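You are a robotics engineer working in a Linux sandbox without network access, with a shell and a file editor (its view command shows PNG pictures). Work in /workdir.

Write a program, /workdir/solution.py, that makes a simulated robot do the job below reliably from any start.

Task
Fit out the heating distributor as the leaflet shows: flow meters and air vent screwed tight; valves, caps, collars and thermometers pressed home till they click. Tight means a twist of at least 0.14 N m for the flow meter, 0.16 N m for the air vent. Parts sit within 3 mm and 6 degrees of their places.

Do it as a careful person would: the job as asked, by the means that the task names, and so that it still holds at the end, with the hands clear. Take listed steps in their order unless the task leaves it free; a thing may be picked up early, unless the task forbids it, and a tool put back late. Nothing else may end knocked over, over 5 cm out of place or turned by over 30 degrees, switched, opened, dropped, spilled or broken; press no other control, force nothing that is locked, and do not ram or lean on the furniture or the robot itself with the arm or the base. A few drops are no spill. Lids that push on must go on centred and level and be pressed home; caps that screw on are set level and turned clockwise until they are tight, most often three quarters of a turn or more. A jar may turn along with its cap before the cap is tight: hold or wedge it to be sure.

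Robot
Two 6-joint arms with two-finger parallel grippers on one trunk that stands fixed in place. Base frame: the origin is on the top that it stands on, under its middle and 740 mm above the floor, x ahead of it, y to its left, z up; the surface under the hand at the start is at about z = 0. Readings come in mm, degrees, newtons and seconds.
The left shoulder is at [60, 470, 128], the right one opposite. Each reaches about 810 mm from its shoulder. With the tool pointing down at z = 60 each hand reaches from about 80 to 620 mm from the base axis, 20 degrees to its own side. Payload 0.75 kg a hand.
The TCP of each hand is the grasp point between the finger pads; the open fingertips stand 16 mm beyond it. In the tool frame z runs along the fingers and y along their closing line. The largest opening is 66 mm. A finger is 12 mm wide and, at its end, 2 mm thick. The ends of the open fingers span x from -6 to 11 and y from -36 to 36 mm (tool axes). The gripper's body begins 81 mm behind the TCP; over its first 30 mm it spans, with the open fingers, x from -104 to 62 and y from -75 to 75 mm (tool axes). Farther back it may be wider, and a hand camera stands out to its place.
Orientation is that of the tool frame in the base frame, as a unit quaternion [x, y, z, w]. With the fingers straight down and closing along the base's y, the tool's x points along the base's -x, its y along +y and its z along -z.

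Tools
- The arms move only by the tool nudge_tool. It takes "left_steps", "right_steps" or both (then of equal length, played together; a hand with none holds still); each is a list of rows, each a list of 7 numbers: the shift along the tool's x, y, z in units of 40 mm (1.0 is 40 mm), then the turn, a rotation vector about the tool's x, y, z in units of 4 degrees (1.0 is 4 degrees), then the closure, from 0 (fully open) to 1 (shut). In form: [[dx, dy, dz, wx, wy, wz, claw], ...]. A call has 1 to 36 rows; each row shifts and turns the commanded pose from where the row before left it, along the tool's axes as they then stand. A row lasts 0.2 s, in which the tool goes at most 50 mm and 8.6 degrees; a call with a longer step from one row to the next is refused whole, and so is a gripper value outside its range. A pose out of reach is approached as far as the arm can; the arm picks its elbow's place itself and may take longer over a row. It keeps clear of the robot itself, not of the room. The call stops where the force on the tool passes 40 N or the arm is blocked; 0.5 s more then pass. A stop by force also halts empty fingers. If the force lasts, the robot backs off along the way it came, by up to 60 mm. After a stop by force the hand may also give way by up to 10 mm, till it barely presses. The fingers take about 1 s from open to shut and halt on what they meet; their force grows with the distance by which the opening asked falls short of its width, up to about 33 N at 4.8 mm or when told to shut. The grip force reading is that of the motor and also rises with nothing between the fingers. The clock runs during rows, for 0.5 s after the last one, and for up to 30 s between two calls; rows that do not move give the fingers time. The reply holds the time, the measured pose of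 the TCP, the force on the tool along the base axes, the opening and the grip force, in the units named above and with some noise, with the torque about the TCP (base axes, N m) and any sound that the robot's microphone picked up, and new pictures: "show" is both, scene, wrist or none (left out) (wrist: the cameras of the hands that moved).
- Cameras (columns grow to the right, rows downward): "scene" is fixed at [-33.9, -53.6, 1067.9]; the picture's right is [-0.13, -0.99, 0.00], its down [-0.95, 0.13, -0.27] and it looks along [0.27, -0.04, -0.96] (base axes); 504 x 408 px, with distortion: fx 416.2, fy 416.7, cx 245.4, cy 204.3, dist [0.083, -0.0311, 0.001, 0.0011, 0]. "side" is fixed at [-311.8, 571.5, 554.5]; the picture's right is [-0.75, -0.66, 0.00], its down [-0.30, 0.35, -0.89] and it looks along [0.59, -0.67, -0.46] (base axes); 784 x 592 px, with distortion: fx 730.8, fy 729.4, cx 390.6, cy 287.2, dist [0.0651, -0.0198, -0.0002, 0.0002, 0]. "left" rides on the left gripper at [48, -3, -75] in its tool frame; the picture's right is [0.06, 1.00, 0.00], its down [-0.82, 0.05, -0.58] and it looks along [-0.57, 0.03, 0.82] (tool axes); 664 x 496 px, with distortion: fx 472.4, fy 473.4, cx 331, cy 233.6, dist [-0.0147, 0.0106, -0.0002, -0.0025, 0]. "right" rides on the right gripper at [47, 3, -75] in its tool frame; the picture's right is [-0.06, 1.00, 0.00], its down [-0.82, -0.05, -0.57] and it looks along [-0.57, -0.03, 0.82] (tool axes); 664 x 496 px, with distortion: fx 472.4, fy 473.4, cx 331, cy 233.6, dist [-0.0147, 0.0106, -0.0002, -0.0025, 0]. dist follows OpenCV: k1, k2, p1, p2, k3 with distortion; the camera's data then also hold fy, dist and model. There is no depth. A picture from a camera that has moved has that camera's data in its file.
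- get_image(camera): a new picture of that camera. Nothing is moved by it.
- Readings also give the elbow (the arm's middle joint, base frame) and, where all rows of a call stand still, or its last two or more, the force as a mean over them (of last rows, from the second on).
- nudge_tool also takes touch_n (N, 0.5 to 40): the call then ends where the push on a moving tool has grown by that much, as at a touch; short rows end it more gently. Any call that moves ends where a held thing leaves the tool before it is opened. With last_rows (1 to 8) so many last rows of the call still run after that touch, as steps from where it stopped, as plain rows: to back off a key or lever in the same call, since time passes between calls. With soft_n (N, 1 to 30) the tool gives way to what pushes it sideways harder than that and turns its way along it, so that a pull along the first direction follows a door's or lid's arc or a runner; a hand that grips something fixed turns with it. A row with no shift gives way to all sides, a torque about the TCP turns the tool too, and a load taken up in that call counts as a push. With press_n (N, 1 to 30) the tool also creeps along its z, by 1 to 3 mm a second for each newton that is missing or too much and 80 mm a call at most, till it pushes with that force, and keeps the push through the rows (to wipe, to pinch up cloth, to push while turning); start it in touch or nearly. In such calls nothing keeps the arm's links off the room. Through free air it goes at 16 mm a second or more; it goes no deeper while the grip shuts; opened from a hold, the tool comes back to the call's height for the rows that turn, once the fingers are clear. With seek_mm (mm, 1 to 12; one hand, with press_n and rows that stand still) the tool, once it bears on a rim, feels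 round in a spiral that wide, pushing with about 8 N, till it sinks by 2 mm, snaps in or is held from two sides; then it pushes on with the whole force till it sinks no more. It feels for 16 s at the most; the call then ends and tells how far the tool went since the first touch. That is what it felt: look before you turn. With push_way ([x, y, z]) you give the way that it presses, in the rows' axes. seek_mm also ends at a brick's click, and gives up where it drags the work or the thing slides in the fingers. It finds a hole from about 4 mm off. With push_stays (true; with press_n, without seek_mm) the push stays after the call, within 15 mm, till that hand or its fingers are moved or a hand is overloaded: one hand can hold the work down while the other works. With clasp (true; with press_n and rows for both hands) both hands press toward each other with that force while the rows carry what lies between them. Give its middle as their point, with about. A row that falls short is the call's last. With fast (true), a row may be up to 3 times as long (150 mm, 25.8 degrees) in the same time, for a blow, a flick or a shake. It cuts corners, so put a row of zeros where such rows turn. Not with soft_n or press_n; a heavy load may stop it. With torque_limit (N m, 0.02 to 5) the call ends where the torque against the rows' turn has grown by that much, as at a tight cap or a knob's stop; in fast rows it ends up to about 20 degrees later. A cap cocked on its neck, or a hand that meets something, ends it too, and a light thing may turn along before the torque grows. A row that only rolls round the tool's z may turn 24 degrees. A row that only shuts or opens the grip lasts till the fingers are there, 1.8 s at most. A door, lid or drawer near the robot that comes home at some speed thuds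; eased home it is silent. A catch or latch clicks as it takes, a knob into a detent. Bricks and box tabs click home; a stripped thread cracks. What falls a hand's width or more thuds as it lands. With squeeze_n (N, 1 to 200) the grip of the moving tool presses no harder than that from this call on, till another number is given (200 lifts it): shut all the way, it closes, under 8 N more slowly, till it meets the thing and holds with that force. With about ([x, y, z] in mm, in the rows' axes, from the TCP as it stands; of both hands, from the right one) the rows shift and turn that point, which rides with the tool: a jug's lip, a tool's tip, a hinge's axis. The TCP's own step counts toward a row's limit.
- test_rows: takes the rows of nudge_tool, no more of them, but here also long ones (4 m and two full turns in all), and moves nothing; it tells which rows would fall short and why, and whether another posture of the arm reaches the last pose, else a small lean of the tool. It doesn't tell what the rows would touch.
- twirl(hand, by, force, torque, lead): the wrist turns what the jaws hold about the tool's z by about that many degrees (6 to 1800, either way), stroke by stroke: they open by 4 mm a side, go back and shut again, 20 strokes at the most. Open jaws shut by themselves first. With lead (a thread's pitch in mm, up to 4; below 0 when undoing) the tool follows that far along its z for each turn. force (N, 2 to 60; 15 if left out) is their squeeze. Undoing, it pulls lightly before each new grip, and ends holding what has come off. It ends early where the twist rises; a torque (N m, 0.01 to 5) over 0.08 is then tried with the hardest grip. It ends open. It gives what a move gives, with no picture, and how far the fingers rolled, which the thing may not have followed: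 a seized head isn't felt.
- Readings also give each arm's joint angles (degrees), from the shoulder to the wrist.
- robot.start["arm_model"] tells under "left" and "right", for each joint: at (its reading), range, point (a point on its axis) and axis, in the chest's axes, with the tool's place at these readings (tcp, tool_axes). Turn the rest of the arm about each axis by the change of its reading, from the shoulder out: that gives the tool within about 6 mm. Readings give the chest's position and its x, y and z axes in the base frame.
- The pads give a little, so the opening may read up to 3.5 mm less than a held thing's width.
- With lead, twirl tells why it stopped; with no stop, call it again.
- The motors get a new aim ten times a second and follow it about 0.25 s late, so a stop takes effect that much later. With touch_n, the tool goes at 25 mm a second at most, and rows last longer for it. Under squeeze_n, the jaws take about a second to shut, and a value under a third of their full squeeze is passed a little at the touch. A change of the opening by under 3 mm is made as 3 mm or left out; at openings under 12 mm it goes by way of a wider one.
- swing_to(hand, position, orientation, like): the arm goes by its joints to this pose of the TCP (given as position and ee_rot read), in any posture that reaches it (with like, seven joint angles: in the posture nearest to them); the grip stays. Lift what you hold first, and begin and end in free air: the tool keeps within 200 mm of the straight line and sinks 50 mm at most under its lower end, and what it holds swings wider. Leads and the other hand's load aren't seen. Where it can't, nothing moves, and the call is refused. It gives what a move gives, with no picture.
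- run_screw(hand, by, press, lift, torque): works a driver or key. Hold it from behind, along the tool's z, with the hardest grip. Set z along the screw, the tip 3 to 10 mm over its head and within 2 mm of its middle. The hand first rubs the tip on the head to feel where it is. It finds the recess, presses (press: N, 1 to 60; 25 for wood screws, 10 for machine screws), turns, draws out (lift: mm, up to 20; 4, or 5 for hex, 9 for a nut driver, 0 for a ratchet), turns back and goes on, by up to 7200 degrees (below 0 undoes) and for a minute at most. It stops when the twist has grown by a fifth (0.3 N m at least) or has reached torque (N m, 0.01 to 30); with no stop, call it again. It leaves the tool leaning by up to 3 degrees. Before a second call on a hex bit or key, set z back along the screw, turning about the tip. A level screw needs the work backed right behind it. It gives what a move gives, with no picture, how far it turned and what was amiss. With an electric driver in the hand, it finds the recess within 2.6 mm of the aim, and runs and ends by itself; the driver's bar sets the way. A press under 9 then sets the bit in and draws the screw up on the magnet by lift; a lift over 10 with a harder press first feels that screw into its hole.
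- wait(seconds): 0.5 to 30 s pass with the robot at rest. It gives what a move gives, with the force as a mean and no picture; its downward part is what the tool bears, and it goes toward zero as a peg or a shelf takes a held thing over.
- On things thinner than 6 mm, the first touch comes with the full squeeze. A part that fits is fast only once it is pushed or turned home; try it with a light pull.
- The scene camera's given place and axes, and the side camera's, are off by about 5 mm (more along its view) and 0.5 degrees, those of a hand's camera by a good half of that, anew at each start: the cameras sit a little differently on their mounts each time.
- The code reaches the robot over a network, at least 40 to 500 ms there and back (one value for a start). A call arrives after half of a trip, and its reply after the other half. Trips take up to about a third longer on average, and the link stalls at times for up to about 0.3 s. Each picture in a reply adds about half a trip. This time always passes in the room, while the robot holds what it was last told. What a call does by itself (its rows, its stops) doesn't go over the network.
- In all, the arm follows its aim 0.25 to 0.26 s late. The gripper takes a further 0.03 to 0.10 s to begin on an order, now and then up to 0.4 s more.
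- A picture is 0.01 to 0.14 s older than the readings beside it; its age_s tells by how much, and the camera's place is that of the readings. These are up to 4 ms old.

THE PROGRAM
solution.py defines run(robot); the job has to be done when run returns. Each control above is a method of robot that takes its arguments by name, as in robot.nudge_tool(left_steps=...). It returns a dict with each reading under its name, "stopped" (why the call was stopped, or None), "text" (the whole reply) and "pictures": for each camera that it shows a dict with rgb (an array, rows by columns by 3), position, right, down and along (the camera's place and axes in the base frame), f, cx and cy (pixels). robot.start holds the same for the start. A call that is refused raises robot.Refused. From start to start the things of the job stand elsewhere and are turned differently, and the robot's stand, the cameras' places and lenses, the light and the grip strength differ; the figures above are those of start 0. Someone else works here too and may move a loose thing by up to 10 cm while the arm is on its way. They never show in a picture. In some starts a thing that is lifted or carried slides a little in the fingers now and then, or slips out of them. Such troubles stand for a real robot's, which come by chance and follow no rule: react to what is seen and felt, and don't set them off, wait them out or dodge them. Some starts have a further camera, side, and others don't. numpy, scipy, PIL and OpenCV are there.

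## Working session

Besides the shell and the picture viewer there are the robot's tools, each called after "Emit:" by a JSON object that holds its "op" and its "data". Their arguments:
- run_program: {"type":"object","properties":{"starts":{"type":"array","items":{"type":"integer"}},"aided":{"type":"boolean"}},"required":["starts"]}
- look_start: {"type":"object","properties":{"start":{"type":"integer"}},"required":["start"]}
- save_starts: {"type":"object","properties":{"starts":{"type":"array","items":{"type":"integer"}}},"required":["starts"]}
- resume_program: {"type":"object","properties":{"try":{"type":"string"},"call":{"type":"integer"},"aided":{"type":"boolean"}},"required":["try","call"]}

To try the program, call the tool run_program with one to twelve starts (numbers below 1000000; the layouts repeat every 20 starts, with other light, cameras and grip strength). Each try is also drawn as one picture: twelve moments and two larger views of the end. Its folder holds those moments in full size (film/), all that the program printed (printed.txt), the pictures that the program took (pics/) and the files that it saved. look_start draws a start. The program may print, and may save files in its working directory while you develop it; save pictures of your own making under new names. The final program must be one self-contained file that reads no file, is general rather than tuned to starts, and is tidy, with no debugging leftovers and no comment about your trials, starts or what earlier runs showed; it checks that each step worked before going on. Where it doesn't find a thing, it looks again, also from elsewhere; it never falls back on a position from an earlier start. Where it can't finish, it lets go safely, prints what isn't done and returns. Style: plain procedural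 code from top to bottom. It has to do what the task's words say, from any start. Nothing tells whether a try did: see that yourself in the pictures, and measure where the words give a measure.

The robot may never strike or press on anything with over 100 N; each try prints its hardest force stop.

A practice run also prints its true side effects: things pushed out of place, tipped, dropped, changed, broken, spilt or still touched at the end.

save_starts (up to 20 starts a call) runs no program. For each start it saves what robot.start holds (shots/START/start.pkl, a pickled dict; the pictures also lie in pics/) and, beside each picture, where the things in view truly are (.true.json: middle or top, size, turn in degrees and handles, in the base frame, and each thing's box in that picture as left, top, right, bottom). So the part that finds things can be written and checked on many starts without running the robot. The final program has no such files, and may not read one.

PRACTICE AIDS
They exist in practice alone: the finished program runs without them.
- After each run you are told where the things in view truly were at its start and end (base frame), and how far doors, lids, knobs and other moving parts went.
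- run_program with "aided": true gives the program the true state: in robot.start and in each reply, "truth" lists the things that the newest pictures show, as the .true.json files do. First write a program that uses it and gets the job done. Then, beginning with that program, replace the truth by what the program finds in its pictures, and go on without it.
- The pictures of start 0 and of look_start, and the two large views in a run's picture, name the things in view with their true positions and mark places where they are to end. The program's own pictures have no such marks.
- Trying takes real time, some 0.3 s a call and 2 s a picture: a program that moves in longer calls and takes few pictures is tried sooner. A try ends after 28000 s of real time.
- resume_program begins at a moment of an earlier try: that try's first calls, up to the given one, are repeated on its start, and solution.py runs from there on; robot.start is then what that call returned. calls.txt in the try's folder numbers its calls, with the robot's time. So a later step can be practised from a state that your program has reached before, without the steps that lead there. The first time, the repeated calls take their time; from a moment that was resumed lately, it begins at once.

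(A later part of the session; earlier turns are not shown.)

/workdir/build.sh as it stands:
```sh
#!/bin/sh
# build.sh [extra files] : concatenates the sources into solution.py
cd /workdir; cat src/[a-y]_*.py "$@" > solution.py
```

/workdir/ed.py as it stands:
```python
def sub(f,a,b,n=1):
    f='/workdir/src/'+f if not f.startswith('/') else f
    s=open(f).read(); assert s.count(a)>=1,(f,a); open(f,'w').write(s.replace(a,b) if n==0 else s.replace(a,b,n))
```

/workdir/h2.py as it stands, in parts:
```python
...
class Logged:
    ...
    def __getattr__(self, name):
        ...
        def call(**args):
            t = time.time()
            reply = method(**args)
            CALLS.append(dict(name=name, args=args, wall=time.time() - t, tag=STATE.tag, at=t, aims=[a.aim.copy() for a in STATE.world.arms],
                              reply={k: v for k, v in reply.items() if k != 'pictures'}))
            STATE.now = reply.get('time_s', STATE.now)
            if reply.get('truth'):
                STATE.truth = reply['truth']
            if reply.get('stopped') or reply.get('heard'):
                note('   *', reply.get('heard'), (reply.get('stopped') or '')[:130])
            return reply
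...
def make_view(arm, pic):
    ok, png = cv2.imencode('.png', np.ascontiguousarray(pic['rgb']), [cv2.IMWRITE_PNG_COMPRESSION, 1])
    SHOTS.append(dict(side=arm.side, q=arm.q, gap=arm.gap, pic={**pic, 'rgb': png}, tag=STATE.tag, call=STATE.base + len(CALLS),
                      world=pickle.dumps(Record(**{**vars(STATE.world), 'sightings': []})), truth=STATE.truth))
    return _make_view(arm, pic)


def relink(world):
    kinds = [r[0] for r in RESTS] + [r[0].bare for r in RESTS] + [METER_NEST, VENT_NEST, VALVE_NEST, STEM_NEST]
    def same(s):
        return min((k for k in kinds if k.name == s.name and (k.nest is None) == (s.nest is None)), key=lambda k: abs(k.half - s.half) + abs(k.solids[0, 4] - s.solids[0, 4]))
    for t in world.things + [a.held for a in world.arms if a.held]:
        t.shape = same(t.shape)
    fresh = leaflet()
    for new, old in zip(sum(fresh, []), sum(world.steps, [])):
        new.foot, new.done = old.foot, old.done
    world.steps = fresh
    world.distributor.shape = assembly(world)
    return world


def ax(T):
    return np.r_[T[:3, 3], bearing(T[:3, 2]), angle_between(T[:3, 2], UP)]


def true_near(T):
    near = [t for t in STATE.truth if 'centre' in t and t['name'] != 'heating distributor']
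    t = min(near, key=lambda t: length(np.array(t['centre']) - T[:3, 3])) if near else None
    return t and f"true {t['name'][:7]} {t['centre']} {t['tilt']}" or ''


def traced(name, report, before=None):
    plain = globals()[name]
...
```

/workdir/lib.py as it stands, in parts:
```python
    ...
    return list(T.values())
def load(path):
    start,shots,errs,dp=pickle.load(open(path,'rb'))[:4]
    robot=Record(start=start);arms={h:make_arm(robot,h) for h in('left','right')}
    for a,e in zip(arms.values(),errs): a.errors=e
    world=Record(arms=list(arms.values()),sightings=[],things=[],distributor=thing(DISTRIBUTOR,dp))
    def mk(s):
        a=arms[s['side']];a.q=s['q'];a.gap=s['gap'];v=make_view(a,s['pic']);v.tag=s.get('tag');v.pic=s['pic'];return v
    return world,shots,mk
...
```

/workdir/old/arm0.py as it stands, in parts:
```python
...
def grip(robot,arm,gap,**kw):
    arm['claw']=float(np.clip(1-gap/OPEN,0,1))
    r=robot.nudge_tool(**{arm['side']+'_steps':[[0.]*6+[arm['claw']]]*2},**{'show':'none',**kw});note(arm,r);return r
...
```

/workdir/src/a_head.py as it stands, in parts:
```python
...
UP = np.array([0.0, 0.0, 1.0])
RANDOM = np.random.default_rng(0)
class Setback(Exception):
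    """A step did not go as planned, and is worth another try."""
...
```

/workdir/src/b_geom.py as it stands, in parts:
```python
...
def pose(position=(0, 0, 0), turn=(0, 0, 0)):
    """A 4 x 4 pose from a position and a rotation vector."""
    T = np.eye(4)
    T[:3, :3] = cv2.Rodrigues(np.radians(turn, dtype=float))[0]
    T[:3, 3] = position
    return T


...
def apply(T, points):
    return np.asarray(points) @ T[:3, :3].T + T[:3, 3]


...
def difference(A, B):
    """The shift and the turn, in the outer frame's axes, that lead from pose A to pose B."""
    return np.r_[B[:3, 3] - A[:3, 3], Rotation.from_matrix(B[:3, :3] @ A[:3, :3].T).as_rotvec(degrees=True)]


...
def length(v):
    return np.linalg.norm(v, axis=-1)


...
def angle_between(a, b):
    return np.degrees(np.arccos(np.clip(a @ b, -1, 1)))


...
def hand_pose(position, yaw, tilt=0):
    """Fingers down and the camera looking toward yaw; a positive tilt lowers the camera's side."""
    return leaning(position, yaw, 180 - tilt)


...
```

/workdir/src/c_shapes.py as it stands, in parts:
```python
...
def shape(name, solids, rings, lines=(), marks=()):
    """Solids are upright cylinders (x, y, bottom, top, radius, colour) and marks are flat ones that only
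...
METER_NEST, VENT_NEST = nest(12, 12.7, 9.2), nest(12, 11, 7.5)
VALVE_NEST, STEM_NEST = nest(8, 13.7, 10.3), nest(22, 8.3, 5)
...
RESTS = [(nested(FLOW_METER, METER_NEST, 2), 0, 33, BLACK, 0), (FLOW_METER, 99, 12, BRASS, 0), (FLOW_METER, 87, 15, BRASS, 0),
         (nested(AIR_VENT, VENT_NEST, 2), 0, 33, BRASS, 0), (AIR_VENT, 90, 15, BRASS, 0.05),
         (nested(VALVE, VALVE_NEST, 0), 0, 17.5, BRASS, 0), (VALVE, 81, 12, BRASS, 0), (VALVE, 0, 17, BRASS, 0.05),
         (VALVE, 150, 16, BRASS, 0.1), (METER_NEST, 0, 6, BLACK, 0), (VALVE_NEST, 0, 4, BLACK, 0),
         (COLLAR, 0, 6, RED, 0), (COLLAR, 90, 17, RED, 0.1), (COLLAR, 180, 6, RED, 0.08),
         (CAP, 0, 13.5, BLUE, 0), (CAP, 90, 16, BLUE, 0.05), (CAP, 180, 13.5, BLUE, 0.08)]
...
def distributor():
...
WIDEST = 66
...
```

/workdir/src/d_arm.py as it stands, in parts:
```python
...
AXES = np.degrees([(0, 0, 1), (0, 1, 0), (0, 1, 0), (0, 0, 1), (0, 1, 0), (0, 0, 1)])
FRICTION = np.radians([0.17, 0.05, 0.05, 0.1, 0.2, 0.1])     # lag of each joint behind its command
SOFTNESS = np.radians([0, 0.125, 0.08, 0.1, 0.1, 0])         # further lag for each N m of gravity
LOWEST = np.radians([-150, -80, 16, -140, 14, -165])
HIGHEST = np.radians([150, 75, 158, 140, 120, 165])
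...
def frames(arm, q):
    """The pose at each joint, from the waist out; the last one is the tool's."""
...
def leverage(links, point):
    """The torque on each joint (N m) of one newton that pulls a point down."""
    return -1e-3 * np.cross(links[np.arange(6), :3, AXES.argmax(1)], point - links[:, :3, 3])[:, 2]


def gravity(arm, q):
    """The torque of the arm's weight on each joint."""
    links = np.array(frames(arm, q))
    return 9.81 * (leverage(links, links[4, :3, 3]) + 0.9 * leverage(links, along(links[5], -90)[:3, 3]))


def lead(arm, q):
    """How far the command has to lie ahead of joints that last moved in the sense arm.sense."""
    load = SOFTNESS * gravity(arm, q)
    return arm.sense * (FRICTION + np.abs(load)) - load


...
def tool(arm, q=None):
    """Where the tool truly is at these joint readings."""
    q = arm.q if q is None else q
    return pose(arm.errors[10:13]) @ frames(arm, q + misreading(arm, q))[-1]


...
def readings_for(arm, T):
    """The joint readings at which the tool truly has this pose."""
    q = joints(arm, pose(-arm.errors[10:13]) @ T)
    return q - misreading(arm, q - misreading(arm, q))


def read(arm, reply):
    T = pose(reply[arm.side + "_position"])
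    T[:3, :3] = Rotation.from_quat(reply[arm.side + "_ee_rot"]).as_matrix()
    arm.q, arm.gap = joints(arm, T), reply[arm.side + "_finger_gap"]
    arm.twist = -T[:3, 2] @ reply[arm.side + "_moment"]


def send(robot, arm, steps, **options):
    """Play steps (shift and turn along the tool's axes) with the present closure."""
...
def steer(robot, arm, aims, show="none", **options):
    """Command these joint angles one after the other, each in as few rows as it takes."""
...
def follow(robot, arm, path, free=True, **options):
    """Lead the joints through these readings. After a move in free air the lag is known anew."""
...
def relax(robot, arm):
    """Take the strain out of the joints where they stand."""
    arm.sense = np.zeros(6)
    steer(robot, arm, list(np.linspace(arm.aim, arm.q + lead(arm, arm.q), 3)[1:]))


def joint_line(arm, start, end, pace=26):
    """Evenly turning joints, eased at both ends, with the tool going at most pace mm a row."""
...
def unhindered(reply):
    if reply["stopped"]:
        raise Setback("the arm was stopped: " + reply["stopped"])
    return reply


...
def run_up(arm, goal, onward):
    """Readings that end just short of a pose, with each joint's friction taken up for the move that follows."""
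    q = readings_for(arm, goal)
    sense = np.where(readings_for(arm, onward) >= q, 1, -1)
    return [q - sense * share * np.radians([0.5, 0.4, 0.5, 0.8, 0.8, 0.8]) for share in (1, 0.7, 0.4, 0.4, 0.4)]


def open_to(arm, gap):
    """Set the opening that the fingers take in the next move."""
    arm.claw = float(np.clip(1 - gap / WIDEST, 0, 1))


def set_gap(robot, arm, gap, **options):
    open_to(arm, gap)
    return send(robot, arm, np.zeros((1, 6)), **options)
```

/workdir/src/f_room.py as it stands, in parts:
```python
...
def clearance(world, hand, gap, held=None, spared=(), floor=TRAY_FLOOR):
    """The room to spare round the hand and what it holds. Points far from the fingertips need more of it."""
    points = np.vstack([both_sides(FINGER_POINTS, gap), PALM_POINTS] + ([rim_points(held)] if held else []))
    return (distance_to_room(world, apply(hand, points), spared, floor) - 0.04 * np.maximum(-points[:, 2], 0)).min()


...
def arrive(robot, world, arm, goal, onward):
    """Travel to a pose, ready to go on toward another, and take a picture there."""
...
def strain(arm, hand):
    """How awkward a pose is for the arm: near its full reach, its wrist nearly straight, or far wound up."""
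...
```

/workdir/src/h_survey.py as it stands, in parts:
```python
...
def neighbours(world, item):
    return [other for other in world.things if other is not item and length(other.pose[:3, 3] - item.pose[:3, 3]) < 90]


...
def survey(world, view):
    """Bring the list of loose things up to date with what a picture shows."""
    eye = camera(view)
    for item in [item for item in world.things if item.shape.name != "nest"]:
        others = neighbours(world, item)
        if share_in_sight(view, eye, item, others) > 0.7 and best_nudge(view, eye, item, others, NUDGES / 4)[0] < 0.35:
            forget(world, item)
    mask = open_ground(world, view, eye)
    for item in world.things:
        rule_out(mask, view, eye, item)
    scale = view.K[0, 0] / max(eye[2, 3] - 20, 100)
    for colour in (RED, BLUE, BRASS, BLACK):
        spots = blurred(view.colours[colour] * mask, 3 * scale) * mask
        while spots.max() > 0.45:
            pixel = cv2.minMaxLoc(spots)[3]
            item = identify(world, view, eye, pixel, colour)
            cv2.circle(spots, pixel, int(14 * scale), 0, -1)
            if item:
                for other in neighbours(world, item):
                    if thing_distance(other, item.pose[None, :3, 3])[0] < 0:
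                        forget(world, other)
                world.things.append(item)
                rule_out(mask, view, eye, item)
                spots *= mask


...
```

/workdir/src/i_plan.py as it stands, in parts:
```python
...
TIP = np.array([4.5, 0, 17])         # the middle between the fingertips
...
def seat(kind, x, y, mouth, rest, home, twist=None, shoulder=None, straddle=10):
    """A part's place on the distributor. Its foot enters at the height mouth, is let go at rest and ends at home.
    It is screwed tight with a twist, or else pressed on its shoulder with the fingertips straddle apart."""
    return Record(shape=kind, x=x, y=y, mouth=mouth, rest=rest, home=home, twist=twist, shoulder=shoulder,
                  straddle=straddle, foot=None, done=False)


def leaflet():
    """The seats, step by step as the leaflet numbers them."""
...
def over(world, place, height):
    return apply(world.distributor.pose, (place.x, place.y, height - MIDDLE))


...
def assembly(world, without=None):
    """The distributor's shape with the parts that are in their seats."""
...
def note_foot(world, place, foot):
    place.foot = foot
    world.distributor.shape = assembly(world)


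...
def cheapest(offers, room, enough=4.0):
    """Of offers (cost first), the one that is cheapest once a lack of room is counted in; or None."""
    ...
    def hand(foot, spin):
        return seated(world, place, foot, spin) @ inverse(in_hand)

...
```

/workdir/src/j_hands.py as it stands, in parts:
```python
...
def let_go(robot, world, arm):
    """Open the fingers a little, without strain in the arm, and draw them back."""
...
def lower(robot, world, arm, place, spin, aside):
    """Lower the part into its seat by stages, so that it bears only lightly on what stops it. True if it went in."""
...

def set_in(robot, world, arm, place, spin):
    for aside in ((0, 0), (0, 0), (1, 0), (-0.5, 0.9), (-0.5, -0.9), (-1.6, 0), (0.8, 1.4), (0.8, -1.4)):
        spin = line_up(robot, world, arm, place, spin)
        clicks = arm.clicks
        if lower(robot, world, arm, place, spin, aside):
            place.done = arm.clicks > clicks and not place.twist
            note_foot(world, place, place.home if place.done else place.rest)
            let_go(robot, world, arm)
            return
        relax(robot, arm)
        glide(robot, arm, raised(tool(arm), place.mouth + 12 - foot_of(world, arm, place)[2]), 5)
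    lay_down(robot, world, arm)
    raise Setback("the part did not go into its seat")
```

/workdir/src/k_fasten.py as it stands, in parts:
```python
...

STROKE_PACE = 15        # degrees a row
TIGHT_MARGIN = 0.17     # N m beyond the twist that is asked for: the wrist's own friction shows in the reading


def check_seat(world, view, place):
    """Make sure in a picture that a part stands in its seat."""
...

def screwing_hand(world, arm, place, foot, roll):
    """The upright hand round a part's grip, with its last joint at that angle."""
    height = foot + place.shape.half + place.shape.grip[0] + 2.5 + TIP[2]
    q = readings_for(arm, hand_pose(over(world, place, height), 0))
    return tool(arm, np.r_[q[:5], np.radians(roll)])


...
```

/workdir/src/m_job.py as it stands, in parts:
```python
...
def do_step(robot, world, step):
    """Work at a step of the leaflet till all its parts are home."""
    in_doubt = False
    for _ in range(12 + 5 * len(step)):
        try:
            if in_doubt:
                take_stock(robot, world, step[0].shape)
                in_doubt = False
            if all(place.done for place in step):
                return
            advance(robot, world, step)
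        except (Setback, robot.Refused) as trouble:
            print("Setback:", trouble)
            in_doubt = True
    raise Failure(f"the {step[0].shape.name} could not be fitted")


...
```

```bash
cd /workdir; python3 - <<'EOF'
from ed import sub
import re
s=open('h2.py').read()
s=s.replace("    ok, png = cv2.imencode('.png', np.ascontiguousarray(pic['rgb']), [cv2.IMWRITE_PNG_COMPRESSION, 1])\n","")
s=s.replace("pic={**pic, 'rgb': png}","pic={**pic, 'rgb': None}")
s=s.replace("reply={k: v for k, v in reply.items() if k != 'pictures'}","reply={k: v for k, v in reply.items() if k not in ('pictures', 'text')}")
s=s.replace("        new.foot, new.done = old.foot, old.done\n","        vars(new).update({k: v for k, v in vars(old).items() if k in ('foot', 'done', 'turned', 'clicks', 'pushes')})\n")
s+='''

traced('push', lambda r, rb, arm, q, force, *a: f'{force} -> tip {apply(tool(arm), TIP)} tilt {angle_between(-tool(arm)[:3, 2], UP):.1f} F {r[arm.side + "_contact_force"]}')
traced('come_down', lambda q, rb, w, arm, place, *a: f'{arm.side} err {difference(tool(arm, q), tool(arm))} q {np.degrees(arm.q).round()}')
'''
open('h2.py','w').write(s)
s=open('lib.py').read()
a=s.index('def load(path)');b=s.index('KINDS=')
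s=s[:a]+'''def relink(world):
    kinds = [r[0] for r in RESTS] + [r[0].bare for r in RESTS] + [METER_NEST, VENT_NEST, VALVE_NEST, STEM_NEST]
    def same(s):
        return min((k for k in kinds if k.name == s.name and (k.nest is None) == (s.nest is None)), key=lambda k: abs(k.half - s.half) + abs(k.solids[0, 4] - s.solids[0, 4]))
    for t in world.things + [a.held for a in world.arms if a.held]:
        t.shape = same(t.shape)
    fresh = leaflet()
    for new, old in zip(sum(fresh, []), sum(world.steps, [])):
        vars(new).update({k: v for k, v in vars(old).items() if k in ('foot', 'done', 'turned', 'clicks', 'pushes')})
    world.steps = fresh
    world.distributor.shape = assembly(world)
    return world
def load(run):
    """shots of a run, and mk(call or shot) -> (world, view) as they were when the picture came"""
    run=glob.glob(f'/workdir/runs/{run}*')[0] if '/' not in run else run
    start,shots=pickle.load(open(run+'/log.pkl','rb'))
    files=sorted(glob.glob(run+'/pics/*.png'),key=lambda f:int(f.split('/')[-1].split('_')[0]))[-len(shots):]
    for s,f in zip(shots,files): s['file']=f
    def mk(s):
        if isinstance(s,int): s=min(shots,key=lambda x:abs(x['call']-s))
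        world=relink(pickle.loads(s['world']));a=world.arms[s['side']=='right']
        pic={**s['pic'],'rgb':cv2.imread(s['file'])[:,:,::-1]}
        v=make_view(a,pic);v.pic=pic;v.truth=s['truth'];v.call=s['call'];return world,v
    return shots,mk
'''+s[b:]
open('lib.py','w').write(s)

sub('d_arm.py','''LOWEST =''','''COMPLIANCE = np.radians([0, 0.216, 0.252, 0, 1.54, 0])       # how far a command lies ahead for each N m that it pushes
LOWEST =''')
sub('d_arm.py','''FRICTION = np.radians([0.17, 0.05, 0.05, 0.1, 0.2, 0.1])     # lag of each joint behind its command
SOFTNESS = np.radians([0, 0.125, 0.08, 0.1, 0.1, 0])         # further lag for each N m of gravity
''','''FRICTION = np.radians([0.14, 0.35, 0.2, 0.12, 0.14, 0.18])   # lag of each joint behind its command
DRAG = np.radians([0, 0.075, 0.055, 0.1, 0.25, 0])           # further lag for each N m of gravity
SAG = np.radians([0, 0.15, 0.045, 0.3, 0.3, 0])              # how far each N m of gravity pulls a joint along
''')
sub('d_arm.py','''    load = SOFTNESS * gravity(arm, q)
    return arm.sense * (FRICTION + np.abs(load)) - load
''','''    load = gravity(arm, q)
    return arm.sense * (FRICTION + DRAG * np.abs(load)) - SAG * load
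''')
sub('d_arm.py','''    sense = np.where(readings_for(arm, onward) >= q, 1, -1)
''','''    sense = np.where(readings_for(arm, onward) > q - 1e-3, 1, -1)
''')
sub('d_arm.py','''def open_to(arm, gap):''','''def dipped(arm, q, depth):
    """Joint readings with the tool that much lower, by a turn of the shoulder alone."""
    return q + np.eye(6)[1] * depth / length((tool(arm, q)[:3, 3] - arm.shoulder)[:2])


def dip(robot, arm, depth, pace=6):
    path = np.linspace(arm.q, dipped(arm, arm.q, depth), int(abs(depth) / pace) + 3)[1:]
    return unhindered(follow(robot, arm, list(path)))


def open_to(arm, gap):''')
s=open('src/k_fasten.py').read()
a=s.index('def screwing_hand')
s=s[:a]+'''def come_down(robot, world, arm, place, hand, gap):
    """Look at a seated part from above, then lower the fingers to just over the pose that hand() gives.
    The shoulder does nearly all of it, so that no other joint has to turn round against its friction."""
    open_to(arm, WIDEST)
    above = tool(arm, dipped(arm, readings_for(arm, hand()), -45))
    check_seat(world, arrive(robot, world, arm, above, hand()), place)
    q = readings_for(arm, hand())
    open_to(arm, gap)
    unhindered(follow(robot, arm, joint_line(arm, arm.q, dipped(arm, q, -25), 6)))
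    unhindered(follow(robot, arm, joint_line(arm, arm.q, dipped(arm, q, -6), 6)))
    return q


def tip_height(arm):
    return apply(tool(arm), TIP)[2]


def screwing_hand(world, arm, place, foot, roll):
    """The upright hand round a part's grip, with its last joint at that angle."""
    height = foot + place.shape.half + place.shape.grip[0] + 3 + TIP[2]
    q = readings_for(arm, hand_pose(over(world, place, height), 0))
    return tool(arm, np.r_[q[:5], np.radians(roll)])


def free_rolls(world, arm, place, gap):
    """The longest sweep of the last joint in which the open fingers stay clear of the neighbours."""
    best, first = (0, 0), None
    for roll in range(-150, 151, 10):
        if clearance(world, screwing_hand(world, arm, place, place.home + 2, roll), gap) > 1:
            first = roll if first is None else first
            best = max(best, (first, roll), key=lambda sweep: sweep[1] - sweep[0])
        else:
            first = None
    return best


def roll_by(robot, arm, angle, pace, **options):
    rows = int(np.ceil(abs(angle) / pace))
    arm.aim = arm.aim + np.eye(6)[5] * np.radians(angle)
    return send(robot, arm, [(0, 0, 0, 0, 0, angle / rows)] * rows + [(0,) * 6], **options)


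def is_tight(robot, arm, place):
    """Turn on slowly and tell whether the twist rises to what is needed."""
    for _ in range(7):
        unhindered(roll_by(robot, arm, 2.5, 1.3))
        if arm.twist > place.twist + TIGHT_MARGIN:
            return True
    return False


def stroke(robot, arm, place, last):
    """Grip a part and turn it till the last joint is near that angle. True if it came tight."""
    set_gap(robot, arm, 0, squeeze_n=200)
    if abs(arm.gap + 1.4 - place.shape.width) > 1.5:
        raise Setback(f"the fingers did not get the {place.shape.name}")
    before = np.degrees(arm.q[5])
    stopped = roll_by(robot, arm, last - 18 - before, STROKE_PACE, torque_limit=0.15)["stopped"]
    tight = bool(stopped) and is_tight(robot, arm, place)
    place.turned += np.degrees(arm.q[5]) - before
    return tight


def screw(robot, world, place):
    """Turn a part clockwise, stroke by stroke, till it is tight. The hand sinks with it."""
    gap = place.shape.width + 8
    arm = min(world.arms, key=lambda arm: length(over(world, place, 100) - arm.shoulder))
    first, last = free_rolls(world, arm, place, gap)
    if last - first < 50:
        raise Setback("no room to turn the part")
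    q = come_down(robot, world, arm, place, lambda: screwing_hand(world, arm, place, place.foot, first), gap)
    dip(robot, arm, tool(arm)[2, 3] - tool(arm, q)[2, 3], 3)
    for _ in range(int(2 * THREAD / (last - first - 18))):
        if tip_height(arm) < place.mouth + 2:
            dip(robot, arm, tip_height(arm) - place.mouth - 6, 3)
        tight = stroke(robot, arm, place, last)
        note_foot(world, place, np.interp(place.turned, (0, THREAD), (place.rest, place.home)))
        set_gap(robot, arm, gap)
        if tight:
            break
        arm.sense = np.array([0, 0.7, 0, 0, 0, 0])
        steer(robot, arm, [arm.q + lead(arm, arm.q)])
        unhindered(roll_by(robot, arm, first - np.degrees(arm.q[5]), 23))
    relax(robot, arm)
    dip(robot, arm, -55, 9)
    if not tight or place.turned < 0.7 * THREAD:
        raise Setback(f"the {place.shape.name} did not screw home")
    place.done = True
    note_foot(world, place, place.home)


def pressing_hand(world, place, foot, yaw):
    """The upright hand with its fingertips on the shoulder of a part whose foot is at that height."""
    return hand_pose(over(world, place, foot + place.shoulder), yaw) @ pose(-TIP)


def push(robot, arm, q, force, rows):
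    """Command the joints so far beyond the readings q that the fingertips, held up there, press straight down."""
    links = np.array(frames(arm, q))
    torques = force * leverage(links, apply(links[-1], TIP))
    arm.sense = np.array([0, 1, 1, 0, 0, 0])
    return steer(robot, arm, list(np.linspace(arm.aim, q + lead(arm, q) + COMPLIANCE * torques, rows + 1)[1:]))


def press(robot, world, place):
    """Push a part down with the fingertips, harder and harder, till it clicks."""
    def room(arm, yaw):
        return clearance(world, pressing_hand(world, place, place.foot + 5, yaw), place.straddle) + 1

    best = cheapest([(strain(arm, pressing_hand(world, place, place.foot, yaw)) + 0.3 * RANDOM.random(), arm, yaw)
                     for arm, yaw in product(world.arms, range(0, 360, 15))], room)
    if best is None:
        raise Setback("no room to press the part")
    _, arm, yaw = best
    come_down(robot, world, arm, place, lambda: pressing_hand(world, place, place.foot, yaw), place.straddle)
    q = dipped(arm, arm.q, tip_height(arm) - place.home - place.shoulder)
    for force in (5, 9, 13, 17, 21, 25, 29, 33, 37):
        stopped = push(robot, arm, q, force, 3)["stopped"]
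        if stopped or clicks(world) > place.clicks or tip_height(arm) < place.home + place.shoulder - 8:
            break
    relax(robot, arm)
    dip(robot, arm, -50, 9)
    place.done = clicks(world) > place.clicks
    if not place.done:
        raise Setback(f"the {place.shape.name} did not click")
    note_foot(world, place, place.home)
'''
s=s.replace('''STROKE_PACE = 15        # degrees a row
''','''STROKE_PACE = 15        # degrees a row
THREAD = 1080           # degrees from a part's first thread to its last
''')
open('src/k_fasten.py','w').write(s)
sub('i_plan.py','straddle=straddle, foot=None, done=False)','straddle=straddle, foot=None, done=False, turned=0, clicks=0)')
sub('j_hands.py','''        clicks = arm.clicks
        if lower(robot, world, arm, place, spin, aside):
            place.done = arm.clicks > clicks and not place.twist
            note_foot(world, place, place.home if place.done else place.rest)
            let_go(robot, world, arm)
            return
''','''        place.turned, place.clicks = 0, clicks(world)
        if lower(robot, world, arm, place, spin, aside):
            note_foot(world, place, place.rest)
            let_go(robot, world, arm)
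            return
''')
sub('j_hands.py','''def set_in(''','''def clicks(world):
    return sum(arm.clicks for arm in world.arms)


def set_in(''')
sub('m_job.py','''    for _ in range(12 + 5 * len(step)):
        try:
''','''    setbacks = 0
    while setbacks < 6:
        try:
''')
sub('m_job.py','''            in_doubt = True
''','''            in_doubt, setbacks = True, setbacks + 1
''')
EOF
./build.sh h2.py; python3 -c "import solution"; echo "017_start0 267" > resume.txt; cat > tr.sh <<'EOF'
#!/bin/sh
# tr.sh run [from-call [to-call]] : the trace without the chatter
f=$(ls -d /workdir/runs/$1*|head -1)/trace.txt
grep -v "sight_fingers\|sight_distributor\|calibrate misfit\|foot_of" $f | awk -v a=${2:-0} -v b=${3:-99999} '/^\[/{n=substr($1,2)+0} n>=a&&n<=b' | sed 's/  */ /g' | cut -c1-${W:-190}
EOF
chmod +x tr.sh; ./tr.sh 017_start0 24 27 | head -70
```

```text
[26 170s] survey_tray left [331.2 265.0 -0.1]
 blue thermometer n [400.8 265.0 23.9 -10.8 1.2] q0.73 c0.87
 cap [234.2 177.7 16.9 133.3 1.6] q0.54 c0.92
 cap [290.9 278.9 16.8 145.2 0.9] q0.58 c0.87
 cap [261.7 342.3 16.0 138.4 1.1] q0.54 c0.89
 nest [330.9 265.1 9.9 -169.4 1.4] q0.49 c0.79
 nest [331.5 186.6 7.4 130.6 0.3] q0.60 c0.93
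 valve insert [319.2 229.2 14.1 -111.5 80.0] q0.64 c0.84
 valve insert n [331.8 343.2 21.3 -22.3 0.5] q0.58 c0.55
 valve insert [234.0 289.5 14.6 -160.2 81.0] q0.61 c0.76
[26 170s] ## mark 26 flow meter
[26 170s] choose flow meter [305.0 -339.2 13.8 10.8 99.1] cost 0.0 right {'lean': 90, 'spin': 0, 'station': None, 'lift': 0, 'width': np.float64(26.8), 'gap': np.float64(40.8)} -> None
```

```bash
cd /workdir; python3 - <<'EOF'
from ed import sub
sub('m_job.py','''    while setbacks < 6:
        try:
''','''    for _ in range(10 + 7 * len(step)):
        try:
''')
sub('m_job.py','''            in_doubt, setbacks = True, setbacks + 1
''','''            in_doubt, setbacks = True, setbacks + 1
            if setbacks > 4:
                break
''')
sub('h_survey.py','''            if item:
                for other''','''            if item and item.pose[0, 3] < 450:
                for other''')
EOF
./build.sh h2.py; python3 -c "import solution"; (for i in $(seq 1 40); do sleep 60; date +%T; free -m | sed -n 2p; uptime; done > /tmp/load.txt 2>&1 &) 
```

```text
(no output)
```

Emit:
{"op": "run_program", "data": {"starts": [2,3,4,5,6,7], "aided": true}}

```text
start 2: the program ran to its end; ended at 711 s after 224 calls; force stops 0; side effects: none; picture: runs/018_start2/film.png
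truly, at the start (base frame, mm): heating distributor middle [316.0, 10.0, 47.0], turned -91.0 degrees; valve insert middle [330.0, 393.0, 21.0], turned -90.0 degrees; valve cap middle [260.0, 393.0, 18.0], turned -90.0 degrees; flow meter middle [351.0, -204.0, 19.0], turned -87.0 degrees; locking collar middle [281.0, -233.0, 10.0], turned -16.0 degrees; valve insert middle [307.0, 342.0, 16.0], turned -118.0 degrees; valve cap middle [240.0, 306.0, 18.0], turned 70.0 degrees; flow meter middle [351.0, -296.0, 16.0], turned -26.0 degrees; locking collar middle [260.0, -315.0, 10.0], turned -90.0 degrees; valve insert middle [324.0, 285.0, 16.0], turned 88.0 degrees; valve cap middle [282.0, 209.0, 18.0], turned -141.0 degrees; flow meter middle [330.0, -393.0, 37.0], turned -90.0 degrees; locking collar middle [260.0, -393.0, 10.0], turned -90.0 degrees; air vent middle [400.0, -393.0, 37.0], turned -90.0 degrees; red thermometer middle [400.0, -237.0, 23.0], turned -90.0 degrees; blue thermometer middle [400.0, 315.0, 23.0], turned -90.0 degrees
truly, at the end (base frame, mm): heating distributor middle [318.0, 10.0, 47.0], turned -91.0 degrees; valve insert middle [330.0, 393.0, 21.0], turned -90.0 degrees; valve cap middle [260.0, 393.0, 18.0], turned -90.0 degrees; flow meter middle [357.0, -53.0, 105.0], turned -128.0 degrees; locking collar middle [282.0, -234.0, 10.0], turned -16.0 degrees; valve insert middle [307.0, 342.0, 16.0], turned -118.0 degrees; valve cap middle [240.0, 306.0, 18.0], turned 70.0 degrees; flow meter middle [358.0, 3.0, 105.0], turned 161.0 degrees; locking collar middle [260.0, -315.0, 10.0], turned -90.0 degrees; valve insert middle [324.0, 285.0, 16.0], turned 88.0 degrees; valve cap middle [282.0, 209.0, 18.0], turned -141.0 degrees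; flow meter middle [330.0, -393.0, 37.0], turned -90.0 degrees; locking collar middle [260.0, -393.0, 10.0], turned -90.0 degrees; air vent middle [400.0, -393.0, 37.0], turned -90.0 degrees; red thermometer middle [400.0, -237.0, 23.0], turned -90.0 degrees; blue thermometer middle [400.0, 315.0, 23.0], turned -90.0 degrees
[154] Setback: the fingers did not get the flow meter
[181] Setback: the flow meter is not where it was
[220] Stopped: no flow meter is to be found
[224] Not done: flow meter, air vent, collar, collar, collar, valve insert, valve insert, valve insert, cap, cap, cap, red thermometer, blue thermometer
calls 224 sim 711 wall 846 cpu 117

start 3: the program ran to its end; ended at 666 s after 192 calls; force stops 0; side effects: none; picture: runs/018_start3/film.png
truly, at the start (base frame, mm): heating distributor middle [301.0, -5.0, 47.0], turned -88.0 degrees; valve insert middle [335.0, 394.0, 21.0], turned -93.0 degrees; valve cap middle [265.0, 398.0, 18.0], turned -93.0 degrees; flow meter middle [234.0, -238.0, 16.0], turned 29.0 degrees; locking collar middle [281.0, -219.0, 10.0], turned -166.0 degrees; valve insert middle [368.0, 263.0, 15.0], turned 35.0 degrees; valve cap middle [261.0, 320.0, 18.0], turned -93.0 degrees; flow meter middle [352.0, -342.0, 16.0], turned 49.0 degrees; locking collar middle [255.0, -344.0, 10.0], turned 84.0 degrees; valve insert middle [319.0, 350.0, 15.0], turned 41.0 degrees; valve cap middle [252.0, 264.0, 18.0], turned 5.0 degrees; flow meter middle [330.0, -393.0, 37.0], turned -90.0 degrees; locking collar middle [260.0, -393.0, 10.0], turned -90.0 degrees; air vent middle [400.0, -393.0, 37.0], turned -90.0 degrees; red thermometer middle [400.0, -237.0, 23.0], turned -90.0 degrees; blue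 thermometer middle [401.0, 313.0, 23.0], turned -93.0 degrees
truly, at the end (base frame, mm): heating distributor middle [301.0, -8.0, 47.0], turned -90.0 degrees; valve insert middle [335.0, 394.0, 21.0], turned -93.0 degrees; valve cap middle [265.0, 398.0, 18.0], turned -93.0 degrees; flow meter middle [341.0, -70.0, 105.0], turned 151.0 degrees; locking collar middle [281.0, -219.0, 10.0], turned -166.0 degrees; valve insert middle [368.0, 263.0, 15.0], turned 35.0 degrees; valve cap middle [261.0, 320.0, 18.0], turned -93.0 degrees; flow meter middle [341.0, -14.0, 105.0], turned 132.0 degrees; locking collar middle [255.0, -344.0, 10.0], turned 84.0 degrees; valve insert middle [319.0, 350.0, 15.0], turned 41.0 degrees; valve cap middle [252.0, 264.0, 18.0], turned 5.0 degrees; flow meter middle [330.0, -393.0, 37.0], turned -90.0 degrees; locking collar middle [260.0, -393.0, 10.0], turned -90.0 degrees; air vent middle [400.0, -393.0, 37.0], turned -90.0 degrees; red thermometer middle [400.0, -237.0, 23.0], turned -90.0 degrees; blue thermometer middle [401.0, 313.0, 23.0], turned -93.0 degrees
[149] Setback: the flow meter is not where it was
[188] Stopped: no flow meter is to be found
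[192] Not done: flow meter, air vent, collar, collar, collar, valve insert, valve insert, valve insert, cap, cap, cap, red thermometer, blue thermometer
calls 192 sim 666 wall 758 cpu 94

start 4: the program ran to its end; ended at 514 s after 166 calls; force stops 0; side effects: none; picture: runs/018_start4/film.png
truly, at the start (base frame, mm): heating distributor middle [298.0, 0.0, 47.0], turned -84.0 degrees; valve insert middle [327.0, 393.0, 21.0], turned -87.0 degrees; valve cap middle [257.0, 389.0, 18.0], turned -87.0 degrees; flow meter middle [330.0, -237.0, 37.0], turned -90.0 degrees; locking collar middle [276.0, -264.0, 10.0], turned -167.0 degrees; valve insert middle [355.0, 372.0, 16.0], turned -74.0 degrees; valve cap middle [289.0, 328.0, 18.0], turned -118.0 degrees; flow meter middle [367.0, -308.0, 16.0], turned -54.0 degrees; locking collar middle [245.0, -329.0, 10.0], turned -132.0 degrees; valve insert middle [309.0, 258.0, 15.0], turned 141.0 degrees; valve cap middle [266.0, 234.0, 18.0], turned -87.0 degrees; flow meter middle [330.0, -393.0, 37.0], turned -90.0 degrees; locking collar middle [260.0, -393.0, 10.0], turned -90.0 degrees; air vent middle [400.0, -393.0, 37.0], turned -90.0 degrees; red thermometer middle [400.0, -237.0, 23.0], turned -90.0 degrees; blue thermometer middle [402.0, 319.0, 23.0], turned -87.0 degrees
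truly, at the end (base frame, mm): heating distributor middle [299.0, 0.0, 47.0], turned -84.0 degrees; valve insert middle [327.0, 393.0, 21.0], turned -87.0 degrees; valve cap middle [257.0, 389.0, 18.0], turned -87.0 degrees; flow meter middle [370.0, -253.0, 16.0], turned -146.0 degrees; locking collar middle [275.0, -264.0, 10.0], turned -166.0 degrees; valve insert middle [355.0, 372.0, 16.0], turned -74.0 degrees; valve cap middle [289.0, 328.0, 18.0], turned -118.0 degrees; flow meter middle [339.0, -2.0, 105.0], turned 21.0 degrees; locking collar middle [244.0, -329.0, 10.0], turned -132.0 degrees; valve insert middle [309.0, 258.0, 15.0], turned 141.0 degrees; valve cap middle [266.0, 234.0, 18.0], turned -87.0 degrees; flow meter middle [345.0, -58.0, 105.0], turned -71.0 degrees; locking collar middle [259.0, -393.0, 10.0], turned -90.0 degrees; air vent middle [399.0, -393.0, 37.0], turned -90.0 degrees; red thermometer middle [399.0, -237.0, 23.0], turned -90.0 degrees; blue thermometer middle [402.0, 319.0, 23.0], turned -87.0 degrees
[40] Setback: the flow meter is not where it was
[148] Setback: no way to take the flow meter
[153] Setback: no way to take the flow meter
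[158] Setback: no way to take the flow meter
[163] Setback: no way to take the flow meter
[163] Stopped: the flow meter could not be fitted
[166] Not done: flow meter, air vent, collar, collar, collar, valve insert, valve insert, valve insert, cap, cap, cap, red thermometer, blue thermometer
calls 166 sim 514 wall 624 cpu 78

start 5: the program ran to its end; ended at 1516 s after 558 calls; force stops 1, the hardest at 40 N; side effects: none; picture: runs/018_start5/film.png
truly, at the start (base frame, mm): heating distributor middle [320.0, 0.0, 47.0], turned -90.0 degrees; valve insert middle [330.0, 393.0, 21.0], turned -90.0 degrees; valve cap middle [260.0, 393.0, 18.0], turned -90.0 degrees; flow meter middle [330.0, -237.0, 37.0], turned -90.0 degrees; locking collar middle [272.0, -203.0, 10.0], turned -112.0 degrees; valve insert middle [363.0, 203.0, 15.0], turned 71.0 degrees; valve cap middle [242.0, 287.0, 18.0], turned -77.0 degrees; flow meter middle [373.0, -300.0, 16.0], turned 16.0 degrees; locking collar middle [266.0, -300.0, 10.0], turned -24.0 degrees; valve insert middle [364.0, 253.0, 15.0], turned 163.0 degrees; valve cap middle [279.0, 221.0, 18.0], turned -172.0 degrees; flow meter middle [330.0, -393.0, 37.0], turned -90.0 degrees; locking collar middle [260.0, -393.0, 10.0], turned -90.0 degrees; air vent middle [400.0, -393.0, 37.0], turned -90.0 degrees; red thermometer middle [400.0, -237.0, 23.0], turned -90.0 degrees; blue thermometer middle [400.0, 315.0, 23.0], turned -90.0 degrees
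truly, at the end (base frame, mm): heating distributor middle [322.0, 0.0, 47.0], turned -90.0 degrees; valve insert middle [330.0, 393.0, 21.0], turned -94.0 degrees; valve cap middle [260.0, 393.0, 18.0], turned -90.0 degrees; flow meter middle [362.0, -5.0, 105.0], turned -119.0 degrees; locking collar middle [362.0, 51.0, 96.0], turned -130.0 degrees; valve insert middle [283.0, -62.0, 89.0], turned 87.0 degrees; valve cap middle [242.0, 287.0, 18.0], turned -77.0 degrees; flow meter middle [363.0, -61.0, 105.0], turned -72.0 degrees; locking collar middle [363.0, -61.0, 96.0], turned -20.0 degrees; valve insert middle [282.0, 50.0, 89.0], turned 75.0 degrees; valve cap middle [279.0, 221.0, 18.0], turned -172.0 degrees; flow meter middle [362.0, 51.0, 105.0], turned -61.0 degrees; locking collar middle [362.0, -5.0, 96.0], turned 31.0 degrees; air vent middle [363.0, -117.0, 105.0], turned -128.0 degrees; red thermometer middle [399.0, -239.0, 23.0], turned -90.0 degrees; blue thermometer middle [400.0, 315.0, 23.0], turned -90.0 degrees
[136] Setback: the fingers did not get the flow meter
[460] Setback: the fingers did not get the valve insert
[554] Stopped: no valve insert is to be found
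[558] Not done: valve insert, cap, cap, cap, red thermometer, blue thermometer
calls 558 sim 1516 wall 1835 cpu 127

start 6: the program ran to its end; ended at 288 s after 56 calls; force stops 0; side effects: mf meter0 is still touched; picture: runs/018_start6/film.png
truly, at the start (base frame, mm): heating distributor middle [293.0, -49.0, 47.0], turned -89.0 degrees; valve insert middle [330.0, 335.0, 21.0], turned -89.0 degrees; valve cap middle [260.0, 333.0, 18.0], turned -89.0 degrees; flow meter middle [335.0, -324.0, 16.0], turned -58.0 degrees; locking collar middle [250.0, -265.0, 10.0], turned -13.0 degrees; valve insert middle [349.0, 280.0, 16.0], turned -23.0 degrees; valve cap middle [232.0, 255.0, 18.0], turned -92.0 degrees; flow meter middle [327.0, -367.0, 37.0], turned -90.0 degrees; locking collar middle [243.0, -336.0, 10.0], turned -115.0 degrees; valve insert middle [333.0, 148.0, 16.0], turned -171.0 degrees; valve cap middle [253.0, 200.0, 18.0], turned 142.0 degrees; flow meter middle [328.0, -445.0, 37.0], turned -90.0 degrees; locking collar middle [258.0, -445.0, 10.0], turned -90.0 degrees; air vent middle [398.0, -445.0, 37.0], turned -90.0 degrees; red thermometer middle [397.0, -289.0, 23.0], turned -90.0 degrees; blue thermometer middle [402.0, 258.0, 23.0], turned -89.0 degrees
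truly, at the end (base frame, mm): heating distributor middle [293.0, -49.0, 47.0], turned -89.0 degrees; valve insert middle [330.0, 335.0, 21.0], turned -89.0 degrees; valve cap middle [260.0, 333.0, 18.0], turned -89.0 degrees; flow meter middle [262.0, -230.0, 211.0], turned -118.0 degrees; locking collar middle [250.0, -265.0, 10.0], turned -13.0 degrees; valve insert middle [349.0, 280.0, 16.0], turned -23.0 degrees; valve cap middle [232.0, 255.0, 18.0], turned -92.0 degrees; flow meter middle [327.0, -367.0, 37.0], turned -90.0 degrees; locking collar middle [243.0, -336.0, 10.0], turned -115.0 degrees; valve insert middle [333.0, 148.0, 16.0], turned -171.0 degrees; valve cap middle [253.0, 200.0, 18.0], turned 142.0 degrees; flow meter middle [328.0, -445.0, 37.0], turned -90.0 degrees; locking collar middle [258.0, -445.0, 10.0], turned -90.0 degrees; air vent middle [398.0, -445.0, 37.0], turned -90.0 degrees; red thermometer middle [397.0, -289.0, 23.0], turned -90.0 degrees; blue thermometer middle [402.0, 258.0, 23.0], turned -89.0 degrees
[33] Setback: no room to put the part down
[40] Setback: the distributor is not to be seen
[46] Setback: the distributor is not to be seen
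[52] Setback: the distributor is not to be seen
[55] Setback: no room to put the part down
[55] Stopped: the flow meter could not be fitted
[56] Setback: no room to put the part down
[56] Not done: flow meter, flow meter, flow meter, air vent, collar, collar, collar, valve insert, valve insert, valve insert, cap, cap, cap, red thermomet
calls 56 sim 288 wall 369 cpu 76

start 7: the program ran to its end; ended at 675 s after 226 calls; force stops 0; side effects: none; picture: runs/018_start7/film.png
truly, at the start (base frame, mm): heating distributor middle [320.0, 0.0, 47.0], turned -90.0 degrees; valve insert middle [330.0, 393.0, 21.0], turned -90.0 degrees; valve cap middle [260.0, 393.0, 18.0], turned -90.0 degrees; flow meter middle [315.0, -219.0, 16.0], turned -55.0 degrees; locking collar middle [238.0, -245.0, 10.0], turned -78.0 degrees; valve insert middle [291.0, 211.0, 16.0], turned 125.0 degrees; valve cap middle [258.0, 288.0, 18.0], turned 22.0 degrees; flow meter middle [271.0, -322.0, 16.0], turned -123.0 degrees; locking collar middle [375.0, -342.0, 10.0], turned -174.0 degrees; valve insert middle [358.0, 208.0, 16.0], turned 5.0 degrees; valve cap middle [230.0, 204.0, 18.0], turned 140.0 degrees; flow meter middle [330.0, -393.0, 37.0], turned -90.0 degrees; locking collar middle [260.0, -393.0, 10.0], turned -90.0 degrees; air vent middle [400.0, -393.0, 37.0], turned -90.0 degrees; red thermometer middle [400.0, -237.0, 23.0], turned -90.0 degrees; blue thermometer middle [400.0, 315.0, 23.0], turned -90.0 degrees
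truly, at the end (base frame, mm): heating distributor middle [321.0, -2.0, 47.0], turned -90.0 degrees; valve insert middle [330.0, 393.0, 21.0], turned -90.0 degrees; valve cap middle [260.0, 393.0, 18.0], turned -90.0 degrees; flow meter middle [361.0, -64.0, 105.0], turned -53.0 degrees; locking collar middle [239.0, -244.0, 10.0], turned -78.0 degrees; valve insert middle [291.0, 211.0, 16.0], turned 125.0 degrees; valve cap middle [258.0, 288.0, 18.0], turned 22.0 degrees; flow meter middle [446.0, -111.0, 12.0], turned -84.0 degrees; locking collar middle [376.0, -342.0, 10.0], turned -174.0 degrees; valve insert middle [358.0, 208.0, 16.0], turned 5.0 degrees; valve cap middle [230.0, 204.0, 18.0], turned 140.0 degrees; flow meter middle [361.0, -8.0, 105.0], turned -81.0 degrees; locking collar middle [260.0, -393.0, 10.0], turned -90.0 degrees; air vent middle [400.0, -393.0, 37.0], turned -90.0 degrees; red thermometer middle [401.0, -237.0, 23.0], turned -90.0 degrees; blue thermometer middle [400.0, 315.0, 23.0], turned -90.0 degrees
[42] Setback: the flow meter is not in its seat
[102] Setback: the fingers did not get the flow meter
[222] Stopped: no flow meter is to be found
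[226] Not done: flow meter, air vent, collar, collar, collar, valve insert, valve insert, valve insert, cap, cap, cap, red thermometer, blue thermometer
calls 226 sim 674 wall 792 cpu 83
```

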